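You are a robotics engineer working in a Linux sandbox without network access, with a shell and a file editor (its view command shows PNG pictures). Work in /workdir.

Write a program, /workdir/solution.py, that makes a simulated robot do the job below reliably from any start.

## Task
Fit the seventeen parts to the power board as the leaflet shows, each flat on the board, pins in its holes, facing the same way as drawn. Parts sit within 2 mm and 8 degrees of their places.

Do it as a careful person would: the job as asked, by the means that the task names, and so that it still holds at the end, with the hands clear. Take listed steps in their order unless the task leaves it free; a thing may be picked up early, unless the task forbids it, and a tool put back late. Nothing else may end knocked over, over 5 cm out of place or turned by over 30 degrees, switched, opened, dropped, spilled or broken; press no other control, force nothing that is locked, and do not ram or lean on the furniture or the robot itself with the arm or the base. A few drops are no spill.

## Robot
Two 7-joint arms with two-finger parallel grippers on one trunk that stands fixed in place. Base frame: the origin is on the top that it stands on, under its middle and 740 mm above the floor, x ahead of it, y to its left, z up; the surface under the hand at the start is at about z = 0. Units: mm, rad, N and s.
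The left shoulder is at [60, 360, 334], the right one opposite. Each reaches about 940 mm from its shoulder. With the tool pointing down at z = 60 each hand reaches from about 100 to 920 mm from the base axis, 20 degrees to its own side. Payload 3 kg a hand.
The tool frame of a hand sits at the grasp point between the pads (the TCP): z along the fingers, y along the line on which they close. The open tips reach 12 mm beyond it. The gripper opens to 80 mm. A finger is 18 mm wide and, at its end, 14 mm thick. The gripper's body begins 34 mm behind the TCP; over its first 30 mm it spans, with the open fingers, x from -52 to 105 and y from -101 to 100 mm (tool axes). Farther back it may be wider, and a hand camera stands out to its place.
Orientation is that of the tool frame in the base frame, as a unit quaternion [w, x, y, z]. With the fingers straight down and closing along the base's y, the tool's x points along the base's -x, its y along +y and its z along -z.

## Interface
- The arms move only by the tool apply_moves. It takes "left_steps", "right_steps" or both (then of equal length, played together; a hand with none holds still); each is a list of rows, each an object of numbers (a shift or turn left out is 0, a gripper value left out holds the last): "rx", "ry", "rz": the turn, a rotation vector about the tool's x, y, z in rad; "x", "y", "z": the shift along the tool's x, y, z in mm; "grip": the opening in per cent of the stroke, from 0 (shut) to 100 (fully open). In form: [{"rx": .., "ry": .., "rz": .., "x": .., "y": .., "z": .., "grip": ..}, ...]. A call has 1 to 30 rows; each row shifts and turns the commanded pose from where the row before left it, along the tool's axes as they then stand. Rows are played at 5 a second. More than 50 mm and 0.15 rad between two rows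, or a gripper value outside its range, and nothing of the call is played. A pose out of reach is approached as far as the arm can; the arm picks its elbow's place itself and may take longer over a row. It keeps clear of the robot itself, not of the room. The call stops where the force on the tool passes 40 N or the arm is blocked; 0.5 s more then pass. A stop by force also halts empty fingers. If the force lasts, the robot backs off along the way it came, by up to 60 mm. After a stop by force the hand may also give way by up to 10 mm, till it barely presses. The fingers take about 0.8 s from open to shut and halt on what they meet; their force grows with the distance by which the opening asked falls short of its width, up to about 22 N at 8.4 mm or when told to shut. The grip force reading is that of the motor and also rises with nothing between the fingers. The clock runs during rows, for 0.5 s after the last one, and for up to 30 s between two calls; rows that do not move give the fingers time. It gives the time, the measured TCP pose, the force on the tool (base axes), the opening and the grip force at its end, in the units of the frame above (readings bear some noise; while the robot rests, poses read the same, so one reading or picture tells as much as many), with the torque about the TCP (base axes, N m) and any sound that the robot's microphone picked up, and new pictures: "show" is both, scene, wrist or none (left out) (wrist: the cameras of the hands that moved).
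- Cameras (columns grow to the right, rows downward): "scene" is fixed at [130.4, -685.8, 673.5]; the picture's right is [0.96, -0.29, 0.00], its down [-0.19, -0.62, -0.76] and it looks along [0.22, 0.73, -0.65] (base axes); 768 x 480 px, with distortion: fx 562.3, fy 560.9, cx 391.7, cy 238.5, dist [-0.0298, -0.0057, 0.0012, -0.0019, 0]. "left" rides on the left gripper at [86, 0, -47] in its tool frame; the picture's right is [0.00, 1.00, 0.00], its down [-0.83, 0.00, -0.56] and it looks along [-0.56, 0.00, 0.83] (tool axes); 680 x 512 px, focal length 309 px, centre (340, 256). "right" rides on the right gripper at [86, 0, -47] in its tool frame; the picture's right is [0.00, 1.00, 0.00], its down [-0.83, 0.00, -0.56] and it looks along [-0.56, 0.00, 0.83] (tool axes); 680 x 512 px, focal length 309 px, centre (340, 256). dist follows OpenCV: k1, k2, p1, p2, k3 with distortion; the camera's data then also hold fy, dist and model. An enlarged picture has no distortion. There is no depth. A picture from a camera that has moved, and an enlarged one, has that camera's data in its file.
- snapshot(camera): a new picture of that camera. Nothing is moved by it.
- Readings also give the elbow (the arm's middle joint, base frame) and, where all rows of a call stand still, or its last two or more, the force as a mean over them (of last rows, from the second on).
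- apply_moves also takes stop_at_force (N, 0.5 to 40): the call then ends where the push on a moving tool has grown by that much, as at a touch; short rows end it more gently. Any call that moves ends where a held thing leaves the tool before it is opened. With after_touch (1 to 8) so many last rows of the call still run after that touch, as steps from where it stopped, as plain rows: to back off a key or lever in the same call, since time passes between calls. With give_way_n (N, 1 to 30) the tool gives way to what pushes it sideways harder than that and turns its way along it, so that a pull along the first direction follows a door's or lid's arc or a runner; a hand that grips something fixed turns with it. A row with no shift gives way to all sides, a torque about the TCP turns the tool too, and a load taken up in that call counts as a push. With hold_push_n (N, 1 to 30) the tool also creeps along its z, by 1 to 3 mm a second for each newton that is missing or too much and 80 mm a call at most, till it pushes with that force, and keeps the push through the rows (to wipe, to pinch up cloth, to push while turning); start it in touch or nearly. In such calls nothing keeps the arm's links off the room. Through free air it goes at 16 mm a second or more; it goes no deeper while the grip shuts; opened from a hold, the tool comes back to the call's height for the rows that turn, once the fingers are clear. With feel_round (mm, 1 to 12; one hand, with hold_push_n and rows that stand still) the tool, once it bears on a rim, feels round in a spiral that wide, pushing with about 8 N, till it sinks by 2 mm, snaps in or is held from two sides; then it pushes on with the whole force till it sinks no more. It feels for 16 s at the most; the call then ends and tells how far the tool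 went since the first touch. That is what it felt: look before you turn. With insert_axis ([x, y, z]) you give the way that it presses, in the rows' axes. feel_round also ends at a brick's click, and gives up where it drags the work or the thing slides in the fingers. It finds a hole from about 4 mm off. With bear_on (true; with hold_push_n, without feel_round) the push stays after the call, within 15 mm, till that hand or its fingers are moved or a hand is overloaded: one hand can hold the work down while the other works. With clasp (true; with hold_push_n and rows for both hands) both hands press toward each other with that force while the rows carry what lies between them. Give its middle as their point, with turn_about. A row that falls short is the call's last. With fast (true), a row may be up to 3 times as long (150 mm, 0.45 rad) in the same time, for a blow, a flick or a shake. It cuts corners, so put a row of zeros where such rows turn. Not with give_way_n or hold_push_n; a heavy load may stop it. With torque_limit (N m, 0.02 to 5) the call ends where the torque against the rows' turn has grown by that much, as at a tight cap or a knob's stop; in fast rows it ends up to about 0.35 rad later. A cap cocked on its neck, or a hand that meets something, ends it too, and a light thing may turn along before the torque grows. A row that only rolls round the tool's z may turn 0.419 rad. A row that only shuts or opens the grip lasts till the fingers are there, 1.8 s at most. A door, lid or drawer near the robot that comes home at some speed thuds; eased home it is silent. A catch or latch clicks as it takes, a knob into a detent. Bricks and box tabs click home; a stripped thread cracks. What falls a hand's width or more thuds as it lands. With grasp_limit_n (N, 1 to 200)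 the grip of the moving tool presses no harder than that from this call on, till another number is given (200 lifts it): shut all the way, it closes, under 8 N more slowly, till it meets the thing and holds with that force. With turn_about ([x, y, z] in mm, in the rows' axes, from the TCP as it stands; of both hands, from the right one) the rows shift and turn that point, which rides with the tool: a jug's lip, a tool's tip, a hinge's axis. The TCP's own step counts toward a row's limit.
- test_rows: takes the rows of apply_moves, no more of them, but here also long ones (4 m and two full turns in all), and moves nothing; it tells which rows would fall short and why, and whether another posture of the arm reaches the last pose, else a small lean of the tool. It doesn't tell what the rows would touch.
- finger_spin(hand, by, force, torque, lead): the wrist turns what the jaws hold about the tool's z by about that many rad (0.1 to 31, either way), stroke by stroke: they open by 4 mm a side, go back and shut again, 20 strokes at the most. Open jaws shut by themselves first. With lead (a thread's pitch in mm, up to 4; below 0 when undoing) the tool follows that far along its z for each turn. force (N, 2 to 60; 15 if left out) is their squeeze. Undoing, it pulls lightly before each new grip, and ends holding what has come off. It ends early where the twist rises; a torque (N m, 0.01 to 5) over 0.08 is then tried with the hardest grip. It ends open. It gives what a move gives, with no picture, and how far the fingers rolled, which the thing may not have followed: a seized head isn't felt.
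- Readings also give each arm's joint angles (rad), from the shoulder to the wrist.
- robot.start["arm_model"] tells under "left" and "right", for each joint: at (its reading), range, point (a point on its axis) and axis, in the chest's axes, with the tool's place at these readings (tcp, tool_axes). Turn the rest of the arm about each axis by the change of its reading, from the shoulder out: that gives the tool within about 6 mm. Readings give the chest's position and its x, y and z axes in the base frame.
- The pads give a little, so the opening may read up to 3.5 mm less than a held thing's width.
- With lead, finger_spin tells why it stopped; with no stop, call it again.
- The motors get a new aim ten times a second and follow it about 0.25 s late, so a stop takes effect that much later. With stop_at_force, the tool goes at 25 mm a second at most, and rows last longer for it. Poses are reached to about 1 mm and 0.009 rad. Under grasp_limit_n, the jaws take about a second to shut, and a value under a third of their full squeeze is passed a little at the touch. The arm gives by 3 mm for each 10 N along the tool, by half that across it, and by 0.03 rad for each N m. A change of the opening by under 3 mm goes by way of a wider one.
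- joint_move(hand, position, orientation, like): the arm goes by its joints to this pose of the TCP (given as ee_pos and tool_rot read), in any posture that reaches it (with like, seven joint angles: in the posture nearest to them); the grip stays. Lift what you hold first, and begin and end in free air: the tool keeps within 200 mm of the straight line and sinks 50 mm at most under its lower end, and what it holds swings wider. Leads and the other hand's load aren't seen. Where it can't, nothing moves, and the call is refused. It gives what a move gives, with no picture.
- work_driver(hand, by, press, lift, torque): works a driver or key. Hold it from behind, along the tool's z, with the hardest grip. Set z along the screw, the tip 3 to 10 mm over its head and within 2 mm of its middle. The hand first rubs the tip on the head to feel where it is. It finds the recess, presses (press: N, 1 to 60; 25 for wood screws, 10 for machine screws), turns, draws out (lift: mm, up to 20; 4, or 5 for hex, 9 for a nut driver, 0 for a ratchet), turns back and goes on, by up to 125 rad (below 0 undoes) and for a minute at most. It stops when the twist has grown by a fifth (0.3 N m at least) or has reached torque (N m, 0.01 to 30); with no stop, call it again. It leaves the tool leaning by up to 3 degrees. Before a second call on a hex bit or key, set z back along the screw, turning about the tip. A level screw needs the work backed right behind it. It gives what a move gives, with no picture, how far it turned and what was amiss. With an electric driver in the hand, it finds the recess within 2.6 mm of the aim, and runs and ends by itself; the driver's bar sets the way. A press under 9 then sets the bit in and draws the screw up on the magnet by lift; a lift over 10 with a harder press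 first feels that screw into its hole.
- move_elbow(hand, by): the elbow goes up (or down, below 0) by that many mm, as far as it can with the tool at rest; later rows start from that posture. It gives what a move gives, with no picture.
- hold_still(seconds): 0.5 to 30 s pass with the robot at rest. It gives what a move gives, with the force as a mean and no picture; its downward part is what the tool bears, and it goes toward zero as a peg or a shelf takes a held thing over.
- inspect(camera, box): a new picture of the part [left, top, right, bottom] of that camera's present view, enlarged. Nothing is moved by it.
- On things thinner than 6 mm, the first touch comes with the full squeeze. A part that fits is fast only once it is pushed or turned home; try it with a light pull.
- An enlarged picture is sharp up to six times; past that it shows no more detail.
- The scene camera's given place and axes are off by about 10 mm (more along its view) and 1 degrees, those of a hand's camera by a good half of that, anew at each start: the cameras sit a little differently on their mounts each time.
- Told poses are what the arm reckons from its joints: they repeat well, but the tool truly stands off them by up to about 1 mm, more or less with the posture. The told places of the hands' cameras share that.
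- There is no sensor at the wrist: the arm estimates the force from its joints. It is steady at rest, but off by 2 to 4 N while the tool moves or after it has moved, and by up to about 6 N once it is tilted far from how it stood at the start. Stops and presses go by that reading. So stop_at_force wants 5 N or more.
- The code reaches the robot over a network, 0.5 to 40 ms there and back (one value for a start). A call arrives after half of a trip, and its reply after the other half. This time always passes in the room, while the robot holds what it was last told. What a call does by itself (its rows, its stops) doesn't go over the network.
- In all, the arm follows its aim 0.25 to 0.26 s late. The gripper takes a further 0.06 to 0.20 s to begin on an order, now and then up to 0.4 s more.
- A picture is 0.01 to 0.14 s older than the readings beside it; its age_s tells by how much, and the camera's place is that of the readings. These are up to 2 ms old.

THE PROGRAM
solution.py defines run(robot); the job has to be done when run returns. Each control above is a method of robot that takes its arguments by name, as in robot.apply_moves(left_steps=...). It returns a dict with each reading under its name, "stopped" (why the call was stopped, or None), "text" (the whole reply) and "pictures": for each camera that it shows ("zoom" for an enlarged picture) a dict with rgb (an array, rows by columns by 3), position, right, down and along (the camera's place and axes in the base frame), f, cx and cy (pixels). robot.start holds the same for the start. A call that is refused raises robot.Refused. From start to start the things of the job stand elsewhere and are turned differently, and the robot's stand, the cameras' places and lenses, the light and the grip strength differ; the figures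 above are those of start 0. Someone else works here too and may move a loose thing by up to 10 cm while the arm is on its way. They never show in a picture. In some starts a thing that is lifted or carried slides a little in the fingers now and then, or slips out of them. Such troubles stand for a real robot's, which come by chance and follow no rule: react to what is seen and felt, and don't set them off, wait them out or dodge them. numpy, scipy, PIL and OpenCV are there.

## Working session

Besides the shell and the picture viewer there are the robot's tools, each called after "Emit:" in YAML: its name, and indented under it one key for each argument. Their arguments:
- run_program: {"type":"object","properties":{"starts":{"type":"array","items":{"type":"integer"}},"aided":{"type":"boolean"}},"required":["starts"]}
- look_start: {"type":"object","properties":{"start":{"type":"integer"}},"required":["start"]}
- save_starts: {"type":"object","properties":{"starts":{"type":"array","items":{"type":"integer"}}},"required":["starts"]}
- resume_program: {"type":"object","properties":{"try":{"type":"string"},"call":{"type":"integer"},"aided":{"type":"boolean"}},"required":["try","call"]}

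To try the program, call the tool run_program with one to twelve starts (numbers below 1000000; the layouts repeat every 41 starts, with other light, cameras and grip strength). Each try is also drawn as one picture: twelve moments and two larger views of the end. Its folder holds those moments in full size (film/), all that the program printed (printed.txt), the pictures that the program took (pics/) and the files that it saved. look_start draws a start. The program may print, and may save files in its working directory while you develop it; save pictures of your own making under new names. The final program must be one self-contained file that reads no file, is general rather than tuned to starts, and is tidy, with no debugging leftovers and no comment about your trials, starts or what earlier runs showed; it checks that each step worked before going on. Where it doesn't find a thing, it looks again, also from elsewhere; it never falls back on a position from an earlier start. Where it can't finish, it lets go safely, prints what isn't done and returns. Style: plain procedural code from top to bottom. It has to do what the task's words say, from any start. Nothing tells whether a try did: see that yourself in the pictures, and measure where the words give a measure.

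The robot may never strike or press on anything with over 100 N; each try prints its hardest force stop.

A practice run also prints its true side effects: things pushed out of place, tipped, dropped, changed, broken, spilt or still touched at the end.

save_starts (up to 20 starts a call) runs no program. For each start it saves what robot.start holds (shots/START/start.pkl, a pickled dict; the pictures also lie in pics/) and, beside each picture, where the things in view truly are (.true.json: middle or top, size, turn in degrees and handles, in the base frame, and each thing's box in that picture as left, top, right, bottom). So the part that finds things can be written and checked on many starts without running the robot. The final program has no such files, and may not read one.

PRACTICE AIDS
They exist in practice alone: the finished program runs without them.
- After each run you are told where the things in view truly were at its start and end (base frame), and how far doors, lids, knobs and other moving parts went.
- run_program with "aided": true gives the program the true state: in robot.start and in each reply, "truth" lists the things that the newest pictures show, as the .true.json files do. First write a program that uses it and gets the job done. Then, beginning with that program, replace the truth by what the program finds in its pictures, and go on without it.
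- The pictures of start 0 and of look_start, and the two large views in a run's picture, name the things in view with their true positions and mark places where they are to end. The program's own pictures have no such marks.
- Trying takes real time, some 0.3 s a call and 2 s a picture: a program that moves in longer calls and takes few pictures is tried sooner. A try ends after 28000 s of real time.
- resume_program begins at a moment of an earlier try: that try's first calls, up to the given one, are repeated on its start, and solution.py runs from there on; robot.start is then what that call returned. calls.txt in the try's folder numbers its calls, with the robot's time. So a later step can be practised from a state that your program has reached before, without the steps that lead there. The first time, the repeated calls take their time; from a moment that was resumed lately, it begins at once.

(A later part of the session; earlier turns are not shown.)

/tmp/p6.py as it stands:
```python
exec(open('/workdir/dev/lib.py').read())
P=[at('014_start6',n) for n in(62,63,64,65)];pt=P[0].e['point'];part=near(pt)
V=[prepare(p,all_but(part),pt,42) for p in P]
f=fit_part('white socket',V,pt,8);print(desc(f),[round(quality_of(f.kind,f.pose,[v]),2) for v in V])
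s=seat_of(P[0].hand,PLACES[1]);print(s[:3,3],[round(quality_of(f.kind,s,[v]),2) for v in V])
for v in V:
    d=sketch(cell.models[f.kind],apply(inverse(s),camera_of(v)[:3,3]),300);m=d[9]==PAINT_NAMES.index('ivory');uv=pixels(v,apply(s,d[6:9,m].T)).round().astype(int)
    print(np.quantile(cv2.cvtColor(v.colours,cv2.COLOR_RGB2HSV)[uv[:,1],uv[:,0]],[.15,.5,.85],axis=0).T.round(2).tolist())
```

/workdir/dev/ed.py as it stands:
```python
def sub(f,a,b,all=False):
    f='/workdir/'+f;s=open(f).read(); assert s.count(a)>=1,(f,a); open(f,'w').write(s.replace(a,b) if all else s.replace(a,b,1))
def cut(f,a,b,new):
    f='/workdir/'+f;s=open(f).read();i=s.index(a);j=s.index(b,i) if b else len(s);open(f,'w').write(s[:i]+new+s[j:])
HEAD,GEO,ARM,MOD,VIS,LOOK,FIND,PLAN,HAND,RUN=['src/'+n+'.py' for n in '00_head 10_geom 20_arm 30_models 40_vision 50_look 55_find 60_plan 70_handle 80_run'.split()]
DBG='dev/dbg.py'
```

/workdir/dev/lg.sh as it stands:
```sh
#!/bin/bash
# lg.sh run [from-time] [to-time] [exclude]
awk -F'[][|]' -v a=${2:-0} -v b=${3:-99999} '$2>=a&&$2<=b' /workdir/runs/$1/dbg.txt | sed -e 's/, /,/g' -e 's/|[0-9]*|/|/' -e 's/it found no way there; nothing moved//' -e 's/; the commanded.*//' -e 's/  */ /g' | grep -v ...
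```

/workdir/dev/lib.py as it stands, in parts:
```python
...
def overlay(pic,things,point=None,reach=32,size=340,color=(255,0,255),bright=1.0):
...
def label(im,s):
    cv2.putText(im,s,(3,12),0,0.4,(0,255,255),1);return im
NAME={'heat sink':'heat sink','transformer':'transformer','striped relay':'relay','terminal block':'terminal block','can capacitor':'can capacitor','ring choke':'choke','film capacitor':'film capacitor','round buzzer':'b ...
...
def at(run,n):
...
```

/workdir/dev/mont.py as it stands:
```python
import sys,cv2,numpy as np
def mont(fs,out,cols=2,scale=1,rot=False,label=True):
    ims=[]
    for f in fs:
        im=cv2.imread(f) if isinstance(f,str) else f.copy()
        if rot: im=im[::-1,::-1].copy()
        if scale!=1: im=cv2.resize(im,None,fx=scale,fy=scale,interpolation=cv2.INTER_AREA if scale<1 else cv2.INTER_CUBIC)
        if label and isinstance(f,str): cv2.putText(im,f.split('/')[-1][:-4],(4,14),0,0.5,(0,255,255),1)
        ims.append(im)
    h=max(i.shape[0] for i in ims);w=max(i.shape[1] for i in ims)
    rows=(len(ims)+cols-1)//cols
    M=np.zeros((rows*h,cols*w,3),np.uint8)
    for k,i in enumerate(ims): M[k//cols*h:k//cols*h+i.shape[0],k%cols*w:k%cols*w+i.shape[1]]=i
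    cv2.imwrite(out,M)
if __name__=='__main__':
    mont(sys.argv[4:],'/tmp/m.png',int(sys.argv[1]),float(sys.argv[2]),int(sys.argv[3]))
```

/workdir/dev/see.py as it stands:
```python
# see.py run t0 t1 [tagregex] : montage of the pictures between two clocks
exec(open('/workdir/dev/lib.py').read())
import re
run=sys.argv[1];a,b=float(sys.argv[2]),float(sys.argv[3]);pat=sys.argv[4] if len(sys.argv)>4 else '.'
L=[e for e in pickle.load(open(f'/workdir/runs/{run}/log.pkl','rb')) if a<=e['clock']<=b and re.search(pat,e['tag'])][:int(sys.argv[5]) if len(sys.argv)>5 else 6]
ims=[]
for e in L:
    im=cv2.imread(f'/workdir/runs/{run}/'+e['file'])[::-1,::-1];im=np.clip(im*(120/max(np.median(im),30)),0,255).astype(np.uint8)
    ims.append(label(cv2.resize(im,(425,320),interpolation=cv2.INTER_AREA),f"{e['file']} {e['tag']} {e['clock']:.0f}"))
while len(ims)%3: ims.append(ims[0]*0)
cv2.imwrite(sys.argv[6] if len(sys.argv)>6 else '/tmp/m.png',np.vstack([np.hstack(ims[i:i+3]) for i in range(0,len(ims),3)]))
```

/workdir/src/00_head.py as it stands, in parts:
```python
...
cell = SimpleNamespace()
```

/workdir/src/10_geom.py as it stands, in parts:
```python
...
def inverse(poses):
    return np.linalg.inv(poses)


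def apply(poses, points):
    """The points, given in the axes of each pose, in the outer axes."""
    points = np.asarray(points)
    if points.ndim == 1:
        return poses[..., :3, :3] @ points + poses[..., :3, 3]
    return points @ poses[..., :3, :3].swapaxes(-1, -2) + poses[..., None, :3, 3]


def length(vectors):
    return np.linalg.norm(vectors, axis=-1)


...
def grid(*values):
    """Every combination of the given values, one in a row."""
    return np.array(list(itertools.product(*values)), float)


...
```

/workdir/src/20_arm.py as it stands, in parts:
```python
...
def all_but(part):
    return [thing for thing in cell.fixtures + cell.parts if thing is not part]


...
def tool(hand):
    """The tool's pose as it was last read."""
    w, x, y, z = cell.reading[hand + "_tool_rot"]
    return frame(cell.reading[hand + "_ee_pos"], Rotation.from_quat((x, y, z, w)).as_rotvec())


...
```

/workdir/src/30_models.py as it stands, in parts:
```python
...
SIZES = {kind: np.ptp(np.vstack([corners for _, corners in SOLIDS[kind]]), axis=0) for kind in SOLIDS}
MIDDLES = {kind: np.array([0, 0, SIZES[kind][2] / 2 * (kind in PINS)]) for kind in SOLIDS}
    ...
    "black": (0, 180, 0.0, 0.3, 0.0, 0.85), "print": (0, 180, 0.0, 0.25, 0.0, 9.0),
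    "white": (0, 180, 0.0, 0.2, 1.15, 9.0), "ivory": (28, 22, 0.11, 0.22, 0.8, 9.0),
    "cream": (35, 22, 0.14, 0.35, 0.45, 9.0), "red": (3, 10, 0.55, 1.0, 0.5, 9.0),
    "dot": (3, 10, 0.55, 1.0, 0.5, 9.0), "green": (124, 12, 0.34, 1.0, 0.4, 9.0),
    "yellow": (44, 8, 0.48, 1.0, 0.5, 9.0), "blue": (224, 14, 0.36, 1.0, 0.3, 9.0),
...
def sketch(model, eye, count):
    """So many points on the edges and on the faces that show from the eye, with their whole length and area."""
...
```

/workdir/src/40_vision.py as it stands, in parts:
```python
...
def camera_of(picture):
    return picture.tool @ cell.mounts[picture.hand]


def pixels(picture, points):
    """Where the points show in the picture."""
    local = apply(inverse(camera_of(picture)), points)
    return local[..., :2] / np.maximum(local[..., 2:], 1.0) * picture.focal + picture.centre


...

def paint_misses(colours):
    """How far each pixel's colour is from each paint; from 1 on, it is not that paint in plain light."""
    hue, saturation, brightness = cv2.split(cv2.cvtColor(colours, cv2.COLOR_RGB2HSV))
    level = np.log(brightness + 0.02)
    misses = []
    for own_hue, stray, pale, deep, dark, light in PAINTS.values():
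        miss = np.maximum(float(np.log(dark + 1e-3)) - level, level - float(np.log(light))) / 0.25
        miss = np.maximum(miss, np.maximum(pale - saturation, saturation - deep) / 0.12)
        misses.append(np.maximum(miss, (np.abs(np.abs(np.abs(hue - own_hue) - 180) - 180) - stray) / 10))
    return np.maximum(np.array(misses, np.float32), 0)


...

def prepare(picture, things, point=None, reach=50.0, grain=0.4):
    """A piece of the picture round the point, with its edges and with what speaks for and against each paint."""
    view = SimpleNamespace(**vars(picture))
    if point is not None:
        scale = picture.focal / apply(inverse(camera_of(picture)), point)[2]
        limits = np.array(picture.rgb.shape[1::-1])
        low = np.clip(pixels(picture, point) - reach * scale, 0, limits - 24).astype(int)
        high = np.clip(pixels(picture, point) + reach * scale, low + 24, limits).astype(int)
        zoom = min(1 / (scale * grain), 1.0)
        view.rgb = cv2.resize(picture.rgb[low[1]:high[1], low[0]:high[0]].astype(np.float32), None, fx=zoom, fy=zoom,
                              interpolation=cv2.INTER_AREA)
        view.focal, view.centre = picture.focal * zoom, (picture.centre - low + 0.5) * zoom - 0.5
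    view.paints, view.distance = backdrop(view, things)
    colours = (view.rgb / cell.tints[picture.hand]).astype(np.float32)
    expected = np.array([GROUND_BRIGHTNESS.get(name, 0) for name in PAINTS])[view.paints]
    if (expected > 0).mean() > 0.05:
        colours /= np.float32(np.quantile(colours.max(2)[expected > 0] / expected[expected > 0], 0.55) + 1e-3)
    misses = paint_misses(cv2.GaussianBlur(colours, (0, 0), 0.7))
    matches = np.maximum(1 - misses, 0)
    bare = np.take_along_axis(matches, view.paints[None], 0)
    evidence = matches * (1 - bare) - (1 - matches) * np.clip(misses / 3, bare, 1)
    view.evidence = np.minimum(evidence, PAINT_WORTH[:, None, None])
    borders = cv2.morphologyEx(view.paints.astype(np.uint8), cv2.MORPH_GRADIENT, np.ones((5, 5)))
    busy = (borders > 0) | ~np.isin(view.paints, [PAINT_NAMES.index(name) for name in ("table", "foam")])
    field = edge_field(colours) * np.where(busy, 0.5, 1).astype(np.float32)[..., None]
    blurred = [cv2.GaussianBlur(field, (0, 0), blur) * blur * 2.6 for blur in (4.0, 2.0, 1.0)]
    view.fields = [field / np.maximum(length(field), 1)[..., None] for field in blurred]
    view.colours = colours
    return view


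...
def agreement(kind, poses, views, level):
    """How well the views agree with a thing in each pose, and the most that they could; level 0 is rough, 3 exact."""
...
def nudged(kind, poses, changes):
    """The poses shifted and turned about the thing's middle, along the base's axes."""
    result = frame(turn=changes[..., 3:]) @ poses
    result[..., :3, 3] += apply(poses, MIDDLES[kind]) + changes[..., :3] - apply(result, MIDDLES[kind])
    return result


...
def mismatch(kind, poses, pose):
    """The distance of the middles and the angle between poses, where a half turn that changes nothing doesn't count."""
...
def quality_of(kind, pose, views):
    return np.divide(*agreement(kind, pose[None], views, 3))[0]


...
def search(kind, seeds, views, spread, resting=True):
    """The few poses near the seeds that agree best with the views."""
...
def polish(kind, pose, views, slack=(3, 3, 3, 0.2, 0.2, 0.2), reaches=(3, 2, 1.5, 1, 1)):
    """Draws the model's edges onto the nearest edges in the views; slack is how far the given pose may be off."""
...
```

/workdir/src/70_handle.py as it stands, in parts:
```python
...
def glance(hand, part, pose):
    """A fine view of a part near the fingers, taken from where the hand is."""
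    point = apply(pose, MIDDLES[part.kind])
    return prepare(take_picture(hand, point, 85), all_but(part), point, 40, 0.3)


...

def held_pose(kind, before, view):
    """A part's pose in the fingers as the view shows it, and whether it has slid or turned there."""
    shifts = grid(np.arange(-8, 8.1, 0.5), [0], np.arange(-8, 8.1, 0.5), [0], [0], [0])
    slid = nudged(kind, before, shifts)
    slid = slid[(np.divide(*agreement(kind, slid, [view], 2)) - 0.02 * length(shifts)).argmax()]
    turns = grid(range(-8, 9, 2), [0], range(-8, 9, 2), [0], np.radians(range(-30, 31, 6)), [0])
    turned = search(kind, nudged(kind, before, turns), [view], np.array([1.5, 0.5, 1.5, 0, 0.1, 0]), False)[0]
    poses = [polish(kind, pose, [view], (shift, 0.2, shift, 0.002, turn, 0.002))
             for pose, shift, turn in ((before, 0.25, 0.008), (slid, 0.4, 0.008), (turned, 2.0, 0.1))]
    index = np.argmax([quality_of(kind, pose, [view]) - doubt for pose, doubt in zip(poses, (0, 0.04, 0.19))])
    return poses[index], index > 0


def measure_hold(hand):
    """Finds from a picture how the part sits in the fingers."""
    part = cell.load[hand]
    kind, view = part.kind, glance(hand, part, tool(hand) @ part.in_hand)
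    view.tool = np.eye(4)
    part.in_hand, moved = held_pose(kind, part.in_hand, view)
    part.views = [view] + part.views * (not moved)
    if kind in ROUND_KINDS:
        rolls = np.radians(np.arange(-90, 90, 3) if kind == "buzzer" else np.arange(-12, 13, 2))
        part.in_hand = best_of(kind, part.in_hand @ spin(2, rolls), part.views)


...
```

```bash
cd /workdir; for d in runs/014_start*; do grep -A1 'is_seated False' $d/dbg.txt | grep -v '^--' | sed -e 's/, /,/g' | cut -c1-130 | paste - - | sed "s/^/${d##*start} /"; done; grep -h 'is_seated True' runs/014_start*/dbg.txt | wc -l
```

```text
0 [722|126|147] is_seated False [0.12,-0.09] ERR[0.1,-0.2,0.1]t0y-0	[726|127|149] examine True r relay[312,161,33]t1y-90 q0.37 l66 moved [1.0,1.0] ERR[0.5,-0.7,0.3]t1y0
1 [1157|162|206] is_seated False [-0.01,-0.09] ERR[-0.7,-1.4,1.4]t0y1	[1163|163|208] examine True l relay[262,86,33]t1y-91 q0.33 l68 moved [1.0,2.0] ERR[-0.2,-0.4,0.5]t1y0
10 [379|56|78] is_seated False [0.42,0.48] ERR[1.6,1.2,1.2]t0y1	[385|57|81] examine True r termin[264,113,33]t0y-91 q0.41 l14 moved [1.0,1.0] ERR[1.1,0.9,1.1]t0y0
10 [1386|148|267] is_seated False [0.31,0.37] ERR[-1.8,-0.2,0.0]t0y1	[1389|149|269] examine True l transf[360,-3,40]t0y-91 q0.45 l28 moved [1.0,1.0] ERR[-1.1,-0.5,0.4]t0y0
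11 [1032|130|216] is_seated False [0.03,0.04] ERR[-0.6,-0.3,-0.2]t0y0	[1041|132|220] examine True l termin[263,-326,32]t3y-90 q0.43 l3 moved [0.0,3.0] ERR[-0.2,-0.3,-0.4]t3y-0
11 [1088|136|235] is_seated False [0.05,0.06] ERR[1.6,-17.8,16.2]t-90y174	[1088|136|235] -- move 837 relay[209,-68,13]t2y-46
3 [873|148|153] is_seated False [-0.64,-0.59] ERR[65.3,-4.5,18.0]t-90y-0	[873|148|153] -- move 588 termin[264,257,27]t0y-94
5 [559|59|105] is_seated False [-0.13,-0.16] ERR[1.9,-2.4,0.1]t0y-1	[559|59|105] -- move 423 termin[263,242,26]t0y90
6 [1258|369|282] is_seated False [0.42,0.47] ERR[0.8,0.2,-1.8]t0y-1	[1266|371|286] examine True r termin[265,113,33]t1y-89 q0.40 l11 moved [3.0,1.0] ERR[1.7,0.5,0.9]t1y0
7 [320|43|75] is_seated False [0.45,0.52] ERR[-0.2,0.1,-0.6]t0y0	[326|44|78] examine True l termin[263,36,32]t1y-90 q0.43 l15 moved [1.0,1.0] ERR[0.3,0.3,0.1]t1y0
7 [1076|109|222] is_seated False [0.15,0.16] ERR[0.6,-0.2,0.2]t0y-0	[1145|138|246] survey 17 missing [] weak [('termin[263,75,33]t0y-90',0.24),('heat s[91,-284,22]t101y-166',0.16)]
8 [680|67|136] is_seated False [0.05,-0.21] ERR[-0.5,-5.4,-4.5]t0y-0	[695|71|142] look_again [312.  36.  33.] 17 new ['relay[311,41,37]t1y-90']
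132
```

```bash
cd /workdir; grep -h 'is_seated True' runs/014_start*/dbg.txt | grep -E 'y-?[0-9]{2,}$'; dev/lg.sh 014_start11 1041 1200 'REFUSED|low_way|find_way|fit_holes' 170 | head -36; python3 dev/see.py 014_start11 1041 1090 '.' 12
```

```text
[1041|220] examine True l termin[263,-326,32]t3y-90 q0.43 l3 moved [0.0,3.0] ERR[-0.2,-0.3,-0.4]t3y-0
[1041|220] fill ==== True ('terminal block',-54,-52)
[1041|220] -- move 790 relay[322,-34,27]t2y27
[1045|222] examine True l relay[317,-32,26]t2y28 q0.60 l83 moved [5.0,3.0] ERR[-0.7,-0.2,-0.2]t-1y0
[1053|223] STOPPED 803 apply_moves stopped in row 1 (left hand): the held thing left the tool
[1058|225] look_again [317. -32. 8.] 17 new ['relay[315,-27,25]t6y29']
[1058|225] pick_up False #794 BOARD c2.4 w15/16 t-1,-1>-0 l0 q[0.6,0.67,0.64,0.32,0.07] w0.0
[1058|225] -- move 807 relay[315,-27,25]t6y29
[1063|227] examine True l relay[315,-27,25]t7y29 q0.70 l91 moved [0.0,1.0] ERR[-0.1,-0.6,-0.9]t-1y-0
[1072|228] pick_up True #811 BOARD c2.6 w29/29 t3,-6>-0 l0 q[0.77] w28.1
[1072|229] measure_hold [0.57,0.58,0.58] [-0.5,-0.1,0.4,-0.0,-0.9,0.0] ERR[0.3,0.6,-1.8]t-1y0
[1072|229] plan_end BOARD c1.7 w29/29 t4,-6>1 l-0
[1072|229] STOPPED 821 joint_move stopped (left hand): the force on the tool passed its limit at 50 N (the readings are from after the stop)
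[1073|229] insert FAILED
[1074|230] measure_hold [0.54,0.57,0.55] [-0.2,0.0,0.3,-0.1,-0.4,0.1] ERR[0.6,-0.7,-1.4]t-1y1
[1074|230] plan_end BOARD c4.6 w29/29 t4,-7>1 l-0
[1074|230] STOPPED 824 joint_move stopped (left hand): the force on the tool passed its limit at 40 N (the readings are from after the stop)
[1075|230] insert FAILED
[1076|231] measure_hold [0.56,0.58,0.59] [-0.2,0.0,0.1,-0.1,-0.0,0.1] ERR[0.6,-0.0,-1.2]t-2y1
[1076|231] plan_end PAD c7.5 w29/29 t4,-7>1 l-0
[1080|233] measure_hold [0.6,0.6,0.63] [-0.2,-0.0,0.1,-0.1,0.6,0.1] ERR[-0.3,-1.3,-1.1]t-1y0
[1085|233] touch_down [-0.7 -0.4 0.2] F[1.6,0.8,-0.3] 
[1085|234] measure_hold [0.57,0.57,0.57] [0.0,-0.0,-0.1,0.0,-0.2,0.0] ERR[-0.9,-1.5,-1.7]t-1y0
[1088|235] is_seated False [0.05,0.06] ERR[1.6,-17.8,16.2]t-90y174
[1088|235] -- move 837 relay[209,-68,13]t2y-46
[1093|237] examine True l relay[209,-69,13]t2y-46 q0.71 l110 moved [1.0,2.0] ERR[-0.5,-0.6,-0.3]t0y-0
[1097|238] SHORT 845 left [6.98,0.01] [209.7 -69.4 45. ] [1.1,0.34,0.15,2.52,0.53,0.26,1.49] []
[1098|238] touch_down [ 1.9 -1.6 28.6] F[1.6,1.2,-0.5] stop
[1102|240] look_again [209. -69. 13.] 17 new ['relay[253,-67,28]t83y-51']
[1102|240] pick_up False #841 BOARD c2.7 w15/16 t11,2>11 l-0 q[0.69,0.44,0.44,0.37,0.27] w23.0
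[1102|240] -- move 851 relay[465,-116,13]t2y-28
[1107|242] examine True l relay[465,-116,13]t1y-27 q0.74 l109 moved [0.0,3.0] ERR[-0.3,-0.2,-0.2]t1y0
[1115|243] pick_up True #855 BOARD c4.1 w29/29 t-0,0>-0 l0 q[0.78] w27.7
[1115|244] measure_hold [0.59,0.61,0.61] [-0.5,-0.3,0.5,-0.0,0.5,0.0] ERR[-0.3,0.1,-0.5]t0y0
[1115|244] plan_end BOARD c1.3 w28/28 t-1,0>-0 l0
[1119|246] measure_hold [0.44,0.45,0.46] [0.0,-0.0,1.3,-0.1,-0.8,0.1] ERR[-1.1,-0.0,-1.2]t1y0
```

View /tmp/m.png

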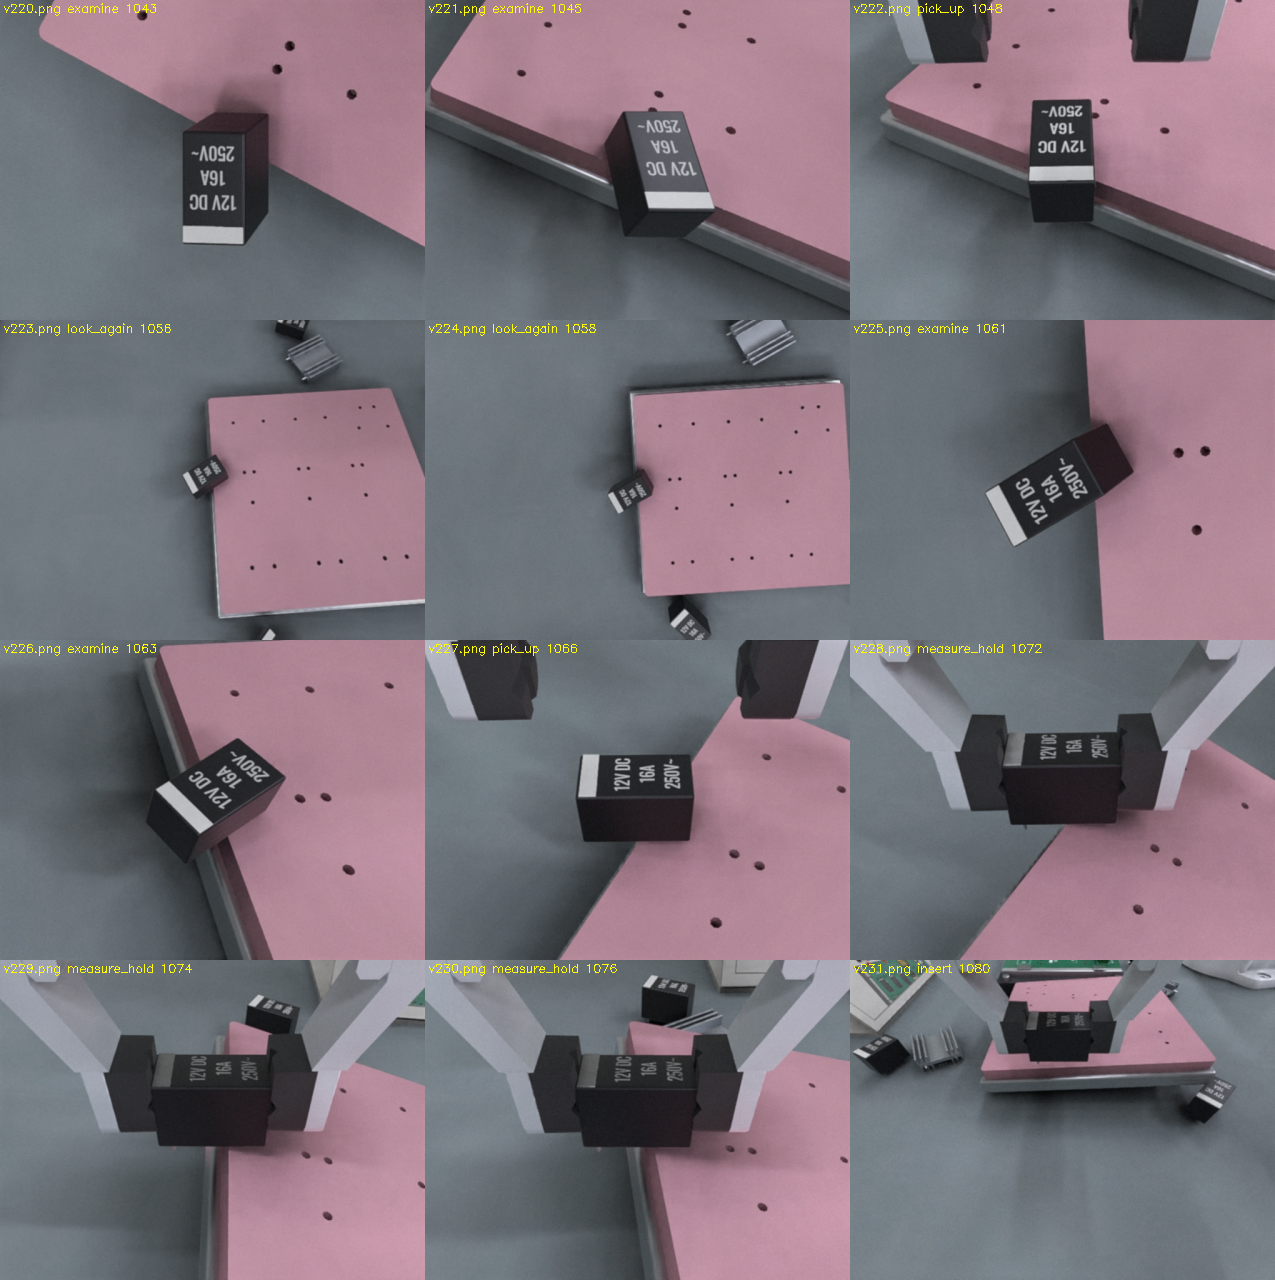

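```bash
cd /workdir; for d in runs/014_start*; do grep measure_hold $d/dbg.txt | sed "s/^/${d##*start} /"; done | python3 -c "
import sys,re,ast
n=0
for l in sys.stdin:
    n+=1;m=re.findall(r'\[[-0-9., ]+\]',l);q,d=map(ast.literal_eval,m[:2])
    if max(map(abs,d[:3]))>2.5 or abs(d[4])>5: print(l.strip().replace(', ',',').replace('measure_hold ',''))
print(n)"
```

```text
0 [895|154|181] [-0.24,-0.17,-0.08] [0.7,-0.0,2.8,0.0,-0.1,-0.0] ERR[-0.0,-1.8,-2.8]t-0y-1
1 [250|50|56] [-0.35,-0.36,0.08] [3.4,1.1,13.6,0.0,-17.8,-0.0] ERR[-5.2,-1.9,-12.3]t-12y0
1 [251|50|57] [-0.47,-0.47,-0.23] [6.2,3.0,-3.2,0.0,-58.0,-0.0] ERR[-0.8,-3.9,-12.7]t46y0
1 [257|50|58] [-0.24,-0.13,0.16] [-10.4,-0.2,-10.5,0.0,44.8,-0.0] ERR[-1.4,-4.6,-0.7]t-30y-1
1 [262|51|61] [0.23,0.24,0.52] [1.9,-3.8,0.5,0.0,14.3,-0.0] ERR[0.7,-1.0,2.3]t-17y0
1 [283|51|62] [0.01,0.13,0.31] [-7.8,2.2,-10.3,0.0,3.7,-0.0] ERR[5.7,-3.1,11.1]t-19y-0
1 [373|57|80] [0.17,0.51,0.55] [2.6,0.4,0.9,-0.0,0.4,-0.0] ERR[-0.9,-0.2,1.1]t-2y-2
1 [644|74|122] [0.33,0.36,0.58] [-5.8,1.1,3.1,0.0,0.7,-0.0] ERR[0.3,1.2,-1.0]t0y-4
1 [672|78|126] [0.5,0.61,0.62] [-3.4,0.4,2.0,-0.0,-0.1,0.0] ERR[-2.0,1.4,-2.2]t1y0
1 [836|108|155] [0.44,0.59,0.58] [-3.1,0.6,2.9,0.1,0.4,-0.0] ERR[-2.5,1.7,-2.1]t1y0
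10 [221|45|49] [-0.04,-0.04,0.15] [-9.3,0.5,-11.0,0.0,-17.4,-0.0] ERR[-1.2,0.1,14.7]t-6y-1
10 [1304|145|255] [0.08,0.54,0.57] [-0.4,0.0,5.0,0.0,0.4,-0.0] ERR[1.6,0.6,1.7]t2y0
10 [1317|145|256] [-0.24,0.0,0.0] [1.5,0.0,3.5,0.0,-0.0,-0.0] ERR[1.6,3.7,-2.9]t-2y-0
10 [1318|145|257] [0.12,0.48,0.53] [-0.8,-0.0,-4.9,0.0,1.0,-0.0] ERR[1.2,0.3,1.0]t-1y-1
11 [416|62|88] [0.55,0.63,0.66] [-2.8,-0.0,1.6,0.0,0.6,-0.0] ERR[2.9,-0.7,-2.1]t1y0
3 [720|137|128] [-0.09,-0.09,0.12] [10.6,0.7,15.5,-0.0,-10.7,0.0] ERR[-0.7,-0.4,-18.0]t9y0
3 [864|147|150] [-0.46,-0.46,0.04] [14.1,-0.7,14.8,0.0,-40.8,-0.0] ERR[3.1,0.7,-19.7]t35y-0
3 [866|148|151] [-0.62,-0.51,-0.32] [12.5,-0.1,19.1,-0.0,11.6,0.0] ERR[4.3,0.6,-42.4]t23y-0
3 [985|158|169] [-0.28,-0.28,0.05] [10.5,-1.3,12.7,-0.0,-20.1,0.0] ERR[-0.7,2.2,-16.1]t18y1
3 [986|158|170] [-0.57,-0.56,-0.01] [-10.5,1.3,-13.2,-0.1,16.6,0.0] ERR[1.4,0.8,0.2]t1y1
3 [990|158|171] [-0.2,-0.2,0.06] [13.8,-0.3,12.6,-0.0,-20.5,0.0] ERR[3.4,0.8,-18.4]t14y-0
4 [886|181|137] [0.57,0.65,0.64] [-2.6,0.6,1.6,0.1,-0.6,-0.0] ERR[0.1,-1.4,-3.3]t0y-0
4 [915|185|141] [0.5,0.59,0.58] [-2.9,0.6,2.6,0.1,-0.1,-0.0] ERR[-1.3,3.7,-3.0]t0y0
4 [985|195|149] [0.32,0.42,0.43] [-2.7,0.4,2.8,0.1,0.2,-0.1] ERR[-1.6,-0.3,-3.5]t-1y-0
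4 [1137|218|169] [-0.36,0.0,0.02] [-1.2,0.3,3.8,-0.1,-0.8,0.1] ERR[-4.0,-1.9,-2.4]t-1y-1
4 [1168|221|175] [-0.03,-0.02,0.22] [-2.1,2.1,3.2,0.0,25.2,0.0] ERR[-1.0,-0.4,-6.9]t25y16
4 [1322|249|202] [-0.13,-0.06,-0.05] [-1.6,0.2,2.8,0.2,0.0,-0.1] ERR[-3.4,-1.1,-1.9]t2y2
5 [727|69|139] [-0.05,0.53,0.52] [-3.2,0.4,-1.0,0.1,1.2,-0.0] ERR[0.2,-0.6,-1.2]t1y-0
6 [287|81|61] [-0.04,-0.04,0.21] [-0.6,-1.8,-15.6,0.0,-6.9,-0.0] ERR[9.6,2.6,12.4]t-7y0
6 [1393|384|308] [0.15,0.66,0.65] [2.8,0.2,1.0,-0.1,-0.4,0.1] ERR[-0.4,0.1,-0.2]t1y2
7 [198|36|51] [-0.12,0.62,0.6] [1.1,-0.3,4.4,0.0,0.4,-0.0]
7 [260|40|63] [0.15,0.51,0.48] [-8.0,-0.2,4.3,0.1,0.8,-0.0] ERR[1.2,0.4,-0.3]t-2y-4
7 [342|46|82] [0.33,0.42,0.41] [-2.8,0.1,2.2,-0.1,0.1,0.0] ERR[1.4,2.4,-2.2]t-1y-0
7 [404|51|89] [-0.33,-0.32,0.14] [11.9,0.9,13.0,-0.0,-0.1,-0.0] ERR[2.4,-0.6,-16.9]t1y-0
7 [692|72|154] [0.17,0.65,0.65] [1.3,-0.1,2.8,-0.0,-0.2,0.0] ERR[-0.0,0.8,-0.3]t-2y0
8 [473|57|99] [-0.06,0.13,0.15] [0.7,0.0,2.7,-0.0,0.4,-0.0] ERR[-0.4,0.1,-0.1]t-1y-0
9 [290|45|62] [-0.27,-0.32,0.04] [10.9,0.2,9.3,-0.0,-8.4,0.0] ERR[5.6,-0.3,-12.5]t1y-1
9 [344|49|73] [-0.13,0.66,0.64] [6.5,0.1,1.9,-0.0,-0.2,0.0]
9 [376|50|76] [-0.1,0.17,0.38] [-2.9,-0.1,-1.0,-0.0,-12.7,-0.0]
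9 [502|59|98] [0.11,0.32,0.4] [-1.8,0.0,3.9,0.0,-1.2,-0.0] ERR[-0.7,-0.4,0.2]t-0y0
9 [996|77|157] [0.48,0.54,0.63] [-2.7,-0.4,2.7,-0.0,-0.4,0.0] ERR[-0.5,-2.9,-0.3]t-1y-0
9 [1195|91|197] [-0.35,0.04,0.26] [-1.4,-0.4,16.6,0.0,2.6,-0.0] ERR[0.8,-1.1,-1.4]t2y-0
662
```

```bash
cd /workdir; cat > /tmp/p7.py <<'E'
exec(open('/workdir/dev/lib.py').read())
ims=[]
for s,n in((1,55),(10,48),(3,127),(3,168),(7,88),(9,61),(4,174),(10,255),(1,125),(1,154),(9,196),(0,180)):
    p=at(f'014_start{s}',n);k,ih=p.e['load'];P=p.tool@ih
    ims.append(label(overlay(p,[SimpleNamespace(kind=k,pose=P)],apply(P,MIDDLES[k]),30,300),f'{s} {n}'))
cv2.imwrite('/tmp/m.png',np.vstack([np.hstack(ims[i:i+4]) for i in(0,4,8)]))
E
python3 /tmp/p7.py
```

```text
(no output)
```

View /tmp/m.png

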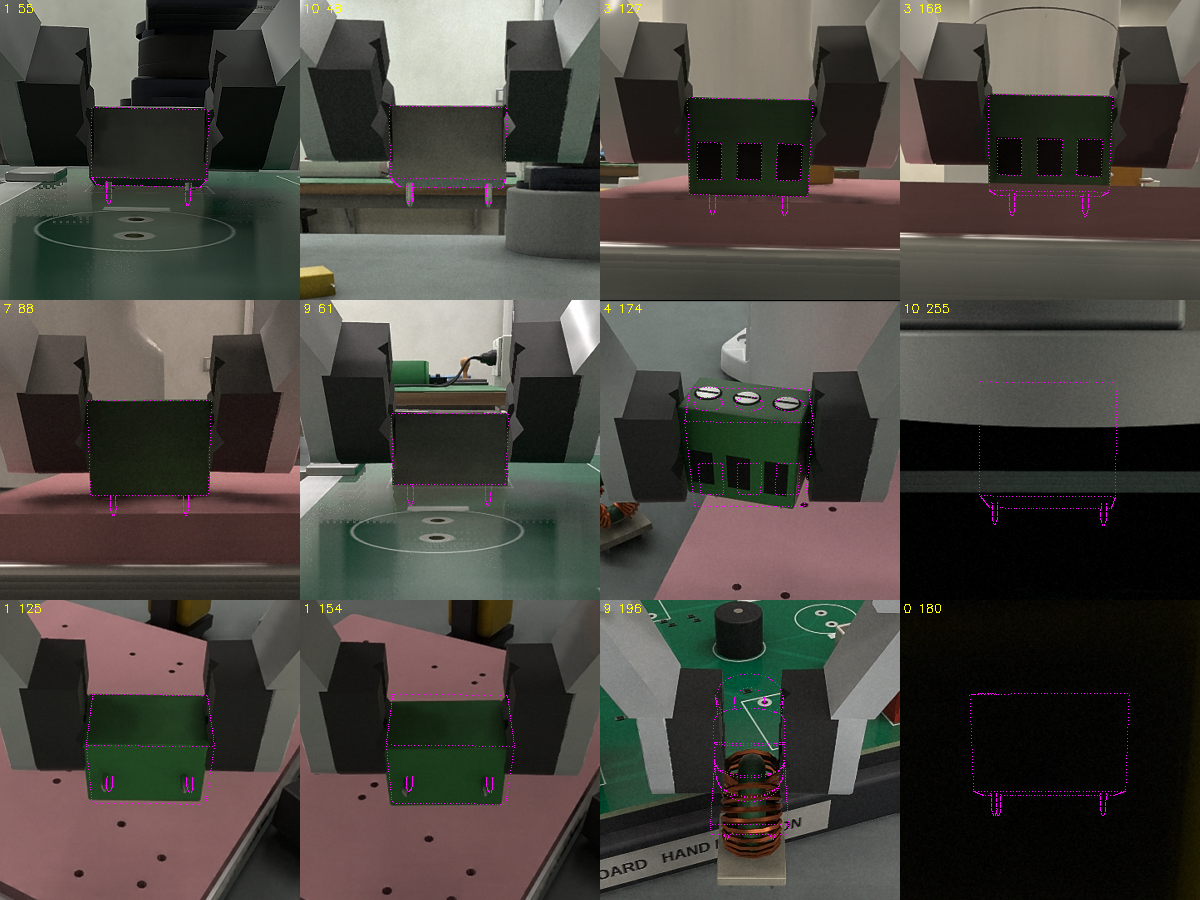

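```bash
cd /workdir; cat > /tmp/e.py <<'E'
exec(open('/workdir/dev/ed.py').read())
cut(HAND,'def held_pose','def measure_hold','''def held_pose(kind, before, view):
    """A part's pose in the fingers as the view shows it, and whether it has slid or turned there."""
    shifts = grid(np.arange(-8, 8.1, 0.5), [0], np.arange(-8, 8.1, 0.5), [0], [0], [0])
    kept = polish(kind, before, [view], (0.25, 0.3, 0.25, 0.002, 0.008, 0.002), (4, 3, 2, 1.5, 1))
    slid = nudged(kind, before, shifts)
    slid = slid[(np.divide(*agreement(kind, slid, [view], 2)) - 0.025 * length(shifts)).argmax()]
    turns = grid(range(-8, 9, 2), [0], range(-8, 17, 2), [0], np.radians(range(-30, 31, 6)), [0])
    turned = search(kind, nudged(kind, before, turns), [view], np.array([1.5, 0.5, 1.5, 0, 0.1, 0]), False)[0]
    poses = np.array([kept] + [polish(kind, pose, [view], (shift, 0.3, shift, 0.002, turn, 0.002))
                               for pose, shift, turn in ((slid, 0.4, 0.008), (turned, 2.0, 0.1))])
    # In the hand's shadow the paints may be far off, so the edges alone have to speak for a change as well.
    outlined = SimpleNamespace(**vars(view) | {"evidence": 0 * view.evidence})
    qualities, edges = (np.divide(*agreement(kind, poses, [own], 3)) for own in (view, outlined))
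    doubts = (0, 0.03, 0.15) + np.minimum(0.03 * mismatch(kind, poses, kept)[0], 0.15)
    index = np.argmax((qualities - qualities[0] - doubts) * (qualities > 0.22) * (edges > edges[0] + 0.03))
    return poses[index], index > 0


''')
E
python3 /tmp/e.py; cat > dev/t7.py <<'E'
exec(open('/workdir/dev/lib.py').read())
from multiprocessing import Pool
def one(s):
    run=f'014_start{s}';at(run,0);out=[];rng=np.random.default_rng(s)
    for n,e in enumerate(at.L):
        if e['tag']!='measure_hold': continue
        k,ih=e['load'];T=[t for t in e['truth'] if NAME.get(t['name'])==k and 'centre' in t]
        err=lambda ih:min([length(apply(e['tool']@ih,[0,0,(SIZES[k][2]-4.5)/2])-t['centre']) for t in T],default=99)
        if err(ih)>30: continue
        p=at(run,n);pt=apply(p.tool@ih,MIDDLES[k]);v=prepare(p,all_but(None),pt,40,.3);v.tool=np.eye(4)
        if quality_of(k,ih,[v])>.35 and n%4: continue
        new,m=held_pose(k,ih,v);sl=nudged(k,new,np.r_[rng.normal()*2,0,-rng.uniform(2,7),0,rng.normal()*.1*(n%3==0),0])
        back,_=held_pose(k,sl,v) if n%2==0 else (None,0)
        out.append((s,n,k,err(ih),err(new),m,None if back is None else mismatch(k,back,new)[0],quality_of(k,new,[v]),np.degrees(np.arcsin(p.tool[2,0]))))
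    return out
R=sum(Pool(2).map(one,[0,1,3,4,5,6,7,8,9,10,11],1),[])
print(len(R),'worse',[(r[0],r[1],r[2][:5],round(r[3],1),round(r[4],1)) for r in R if r[4]>r[3]+1.2].__repr__().replace('np.float64',''))
print('left bad',[(r[0],r[1],r[2][:5],round(r[3],1),round(r[4],1)) for r in R if r[4]>3.5 and r[3]>3.5].__repr__().replace('np.float64',''))
S=[r for r in R if r[6] is not None and r[4]<3];print('slides',len(S),np.quantile([r[6] for r in S],[.5,.7,.8,.9]))
print([(r[2][:5],int(r[8]),round(float(r[7]),2)) for r in S if r[6]>2.5])
E
time python3 dev/t7.py
```

```text
405 worse []
left bad [(1, 56, 'white', (14.3), (14.5)), (1, 57, 'white', (13.1), (13.3)), (1, 58, 'white', (4.7), (4.8)), (1, 60, 'white', (6.0), (3.9)), (1, 61, 'white', (6.9), (6.9)), (1, 62, 'white', (13.5), (13.6)), (1, 63, 'white', (13.6), (13.6)), (1, 121, 'termi', (5.7), (5.5)), (3, 150, 'termi', (19.7), (19.1)), (3, 169, 'termi', (16.6), (17.2)), (3, 238, 'film ', (4.7), (4.6)), (3, 240, 'film ', (4.4), (4.5)), (4, 174, 'termi', (4.4), (4.4)), (4, 175, 'termi', (7.2), (7.1)), (4, 176, 'termi', (7.1), (7.1)), (4, 177, 'termi', (7.1), (7.1)), (4, 178, 'termi', (7.1), (7.0)), (4, 179, 'termi', (7.0), (7.0)), (6, 61, 'white', (15.9), (16.1)), (8, 134, 'relay', (3.9), (4.2)), (9, 196, 'choke', (15.3), (4.8)), (10, 49, 'white', (14.8), (14.8))]
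slides 229 [1.33 3.26 4.48 5.89]
[('white', -22, 0.19), ('white', -21, -0.22), ('relay', -11, 0.4), ('relay', -35, -0.24), ('choke', 0, 0.1), ('buzze', -21, -0.01), ('white', -33, -0.23), ('white', 45, 0.21), ('red s', -33, -0.04), ('termi', -32, 0.03), ('termi', 0, 0.47), ('relay', -30, 0.17), ('choke', 0, 0.02), ('buzze', -22, 0.17), ('white', 33, 0.09), ('white', -14, 0.48), ('white', -22, 0.03), ('termi', -37, -0.0), ('termi', -31, 0.03), ('termi', -31, -0.13), ('termi', -12, 0.27), ('termi', -43, -0.28), ('termi', -38, -0.2), ('relay', -12, 0.34), ('choke', 23, 0.19), ('white', 44, -0.09), ('white', 45, 0.13), ('termi', -30, -0.07), ('termi', -16, 0.17), ('termi', -1, 0.35), ('termi', -39, -0.36), ('termi', -41, 0.2), ('termi', 0, 0.14), ('relay', -11, 0.23), ('can c', -38, 0.0), ('buzze', -22, 0.52), ('white', -22, -0.16), ('white', 44, 0.62), ('termi', 48, 0.42), ('termi', -36, -0.33), ('relay', 10, 0.03), ('film ', -27, -0.06), ('can c', -43, -0.17), ('heat ', -20, 0.2), ('white', 58, 0.21), ('termi', -40, 0.21), ('relay', 12, 0.09), ('relay', -11, -0.09), ('relay', -39, 0.19), ('relay', 0, 0.15), ('choke', 11, 0.16), ('can c', -41, 0.13), ('buzze', -22, 0.45), ('white', -27, 0.18), ('termi', -31, 0.25), ('termi', -35, -0.01), ('termi', 0, 0.09), ('termi', 0, 0.19), ('termi', -22, 0.2), ('choke', -2, 0.09), ('white', -33, -0.04), ('termi', -42, 0.18), ('termi', -31, -0.07), ('termi', -31, -0.33), ('termi', -31, -0.3), ('termi', 0, 0.14), ('relay', 11, 0.43), ('choke', 1, 0.17), ('choke', 0, 0.01), ('film ', -10, 0.18), ('film ', -11, 0.07), ('trans', -12, 0.16), ('white', -18, 0.16), ('termi', -10, 0.19), ('termi', -11, 0.2), ('termi', 0, 0.59), ('termi', 0, 0.14), ('termi', -1, 0.13), ('termi', 21, 0.15), ('termi', 22, 0.18), ('termi', -39, 0.0), ('relay', 0, 0.29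)]
real	0m51.555s
user	1m33.129s
sys	0m1.311s
```

```bash
cd /workdir; grep -A7 '^def slopes' src/40_vision.py; cat > /tmp/p8.py <<'E'
exec(open('/workdir/dev/lib.py').read())
ims=[];ed=[]
for s,n in((1,55),(10,48),(3,127),(7,88),(9,61),(9,196)):
    p=at(f'014_start{s}',n);k,ih=p.e['load'];P=p.tool@ih;pt=apply(P,MIDDLES[k]);v=prepare(p,all_but(None),pt,40,.3)
    o=SimpleNamespace(**vars(v)|{'evidence':0*v.evidence})
    d=sketch(cell.models[k],apply(inverse(P),camera_of(v)[:3,3]),300);uv=pixels(v,apply(P,d[6:9].T)).round().astype(int)
    print(s,n,round(quality_of(k,P,[v]),2),round(quality_of(k,P,[o]),2),np.quantile(cv2.cvtColor(v.colours,cv2.COLOR_RGB2HSV)[uv[:,1],uv[:,0]],[.15,.5,.85],axis=0).T.round(2).tolist())
    ims.append(cv2.resize(np.uint8(255*np.clip(length(v.fields[2]),0,1)),(220,220)));ed.append(cv2.resize(np.uint8(np.clip(v.distance,0,255)),(220,220)))
cv2.imwrite('/tmp/m.png',np.vstack([np.hstack(ims),np.hstack(ed)]))
E
python3 /tmp/p8.py
```

```text
def slopes(colours, blur):
    """The colours' slopes along the columns and the rows, in units of the picture's grain."""
    smooth = np.log(cv2.GaussianBlur(colours, (0, 0), blur) + 0.3)
    across, down = cv2.Scharr(smooth, -1, 1, 0, scale=1 / 32), cv2.Scharr(smooth, -1, 0, 1, scale=1 / 32)
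    grain = 1.5 * np.median(np.sqrt((across ** 2 + down ** 2).sum(2))[::3, ::3]) + 0.004
    return across / grain, down / grain


1 55 -0.36 0.03 [[41.11, 46.86, 53.81], [0.12, 0.14, 0.15], [0.44, 0.49, 0.55]]
10 48 -0.04 0.21 [[32.83, 39.97, 47.49], [0.12, 0.15, 0.16], [0.42, 0.5, 0.6]]
3 127 -0.09 0.12 [[27.7, 105.41, 109.23], [0.32, 0.37, 0.43], [0.19, 0.57, 0.73]]
7 88 -0.33 0.08 [[90.62, 96.72, 103.04], [0.32, 0.38, 0.42], [0.59, 0.67, 0.8]]
9 61 -0.31 0.11 [[55.23, 70.81, 81.33], [0.13, 0.15, 0.17], [0.32, 0.37, 0.43]]
9 196 -0.37 -0.18 [[18.04, 102.78, 155.79], [0.11, 0.55, 0.77], [0.36, 0.84, 1.03]]
```

View /tmp/m.png

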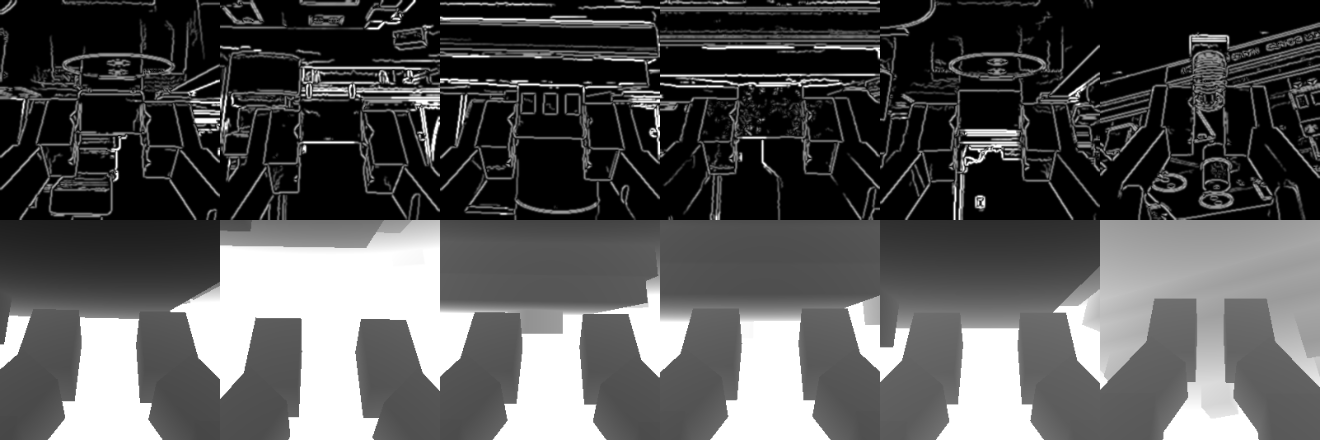

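```bash
cd /workdir; cat > /tmp/e.py <<'E'
exec(open('/workdir/dev/ed.py').read())
sub(VIS,'def paint_misses(colours):','def paint_misses(colours, shade):')
sub(VIS,'it is not that paint in plain light.','it is not that paint, even in that deep a shade.')
sub(VIS,'float(np.log(dark + 1e-3))','float(np.log(dark * shade + 1e-3))')
sub(VIS,'reach=50.0, grain=0.4):','reach=50.0, grain=0.4, at_hand=False):')
sub(VIS,'paint_misses(cv2.GaussianBlur(colours, (0, 0), 0.7))','paint_misses(cv2.GaussianBlur(colours, (0, 0), 0.7), 0.4 if at_hand else 1.0)')
sub(VIS,'np.where(busy, 0.5, 1)','np.where(busy, 0.9 if at_hand else 0.5, 1)')
sub(HAND,'point, 40, 0.3)','point, 40, 0.3, True)')
sub(MOD,'"ivory": (28, 22,','"ivory": (42, 36,')
sub(MOD,'"green": (124, 12,','"green": (116, 20,')
sub('dev/t7.py','40,.3)','40,.3,True)')
sub('dev/t7.py','>.35 and n%4','>.45 and n%4')
E
python3 /tmp/e.py; python3 dev/t7.py | grep -v '^left bad'; python3 /tmp/p6.py | head -2
```

```text
408 worse [(4, 34, 'white', (0.9), (2.6)), (4, 168, 'termi', (1.3), (4.7))]
slides 231 [0.72 1.17 1.89 2.81]
[('white', -21, 0.28), ('relay', -35, -0.24), ('buzze', -21, 0.15), ('red s', -33, 0.09), ('relay', -30, 0.22), ('choke', 0, 0.18), ('white', 33, 0.13), ('white', -22, 0.43), ('termi', -43, 0.08), ('termi', -38, 0.21), ('choke', 23, 0.34), ('trans', 10, 0.39), ('termi', -30, 0.28), ('termi', -1, 0.44), ('can c', -38, 0.0), ('white', 44, 0.63), ('termi', 48, 0.62), ('relay', 0, 0.36), ('white', 58, 0.53), ('relay', 12, 0.21), ('white', 45, 0.47), ('termi', -22, 0.32), ('termi', 47, 0.61), ('choke', 1, 0.29), ('choke', 0, 0.15), ('film ', -10, 0.28), ('film ', -11, 0.19), ('termi', 0, 0.64), ('termi', -39, 0.0)]
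white so [286.4 -74.1  29.2] yaw -89.9 tilt 1.0 s 39 q 0.27 lead 0 [np.float64(0.16), np.float64(0.2), np.float64(0.11), np.float64(0.19)]
[286.68 -74.59  24.82] [np.float64(0.32), np.float64(0.26), np.float64(0.07), np.float64(0.12)]
```

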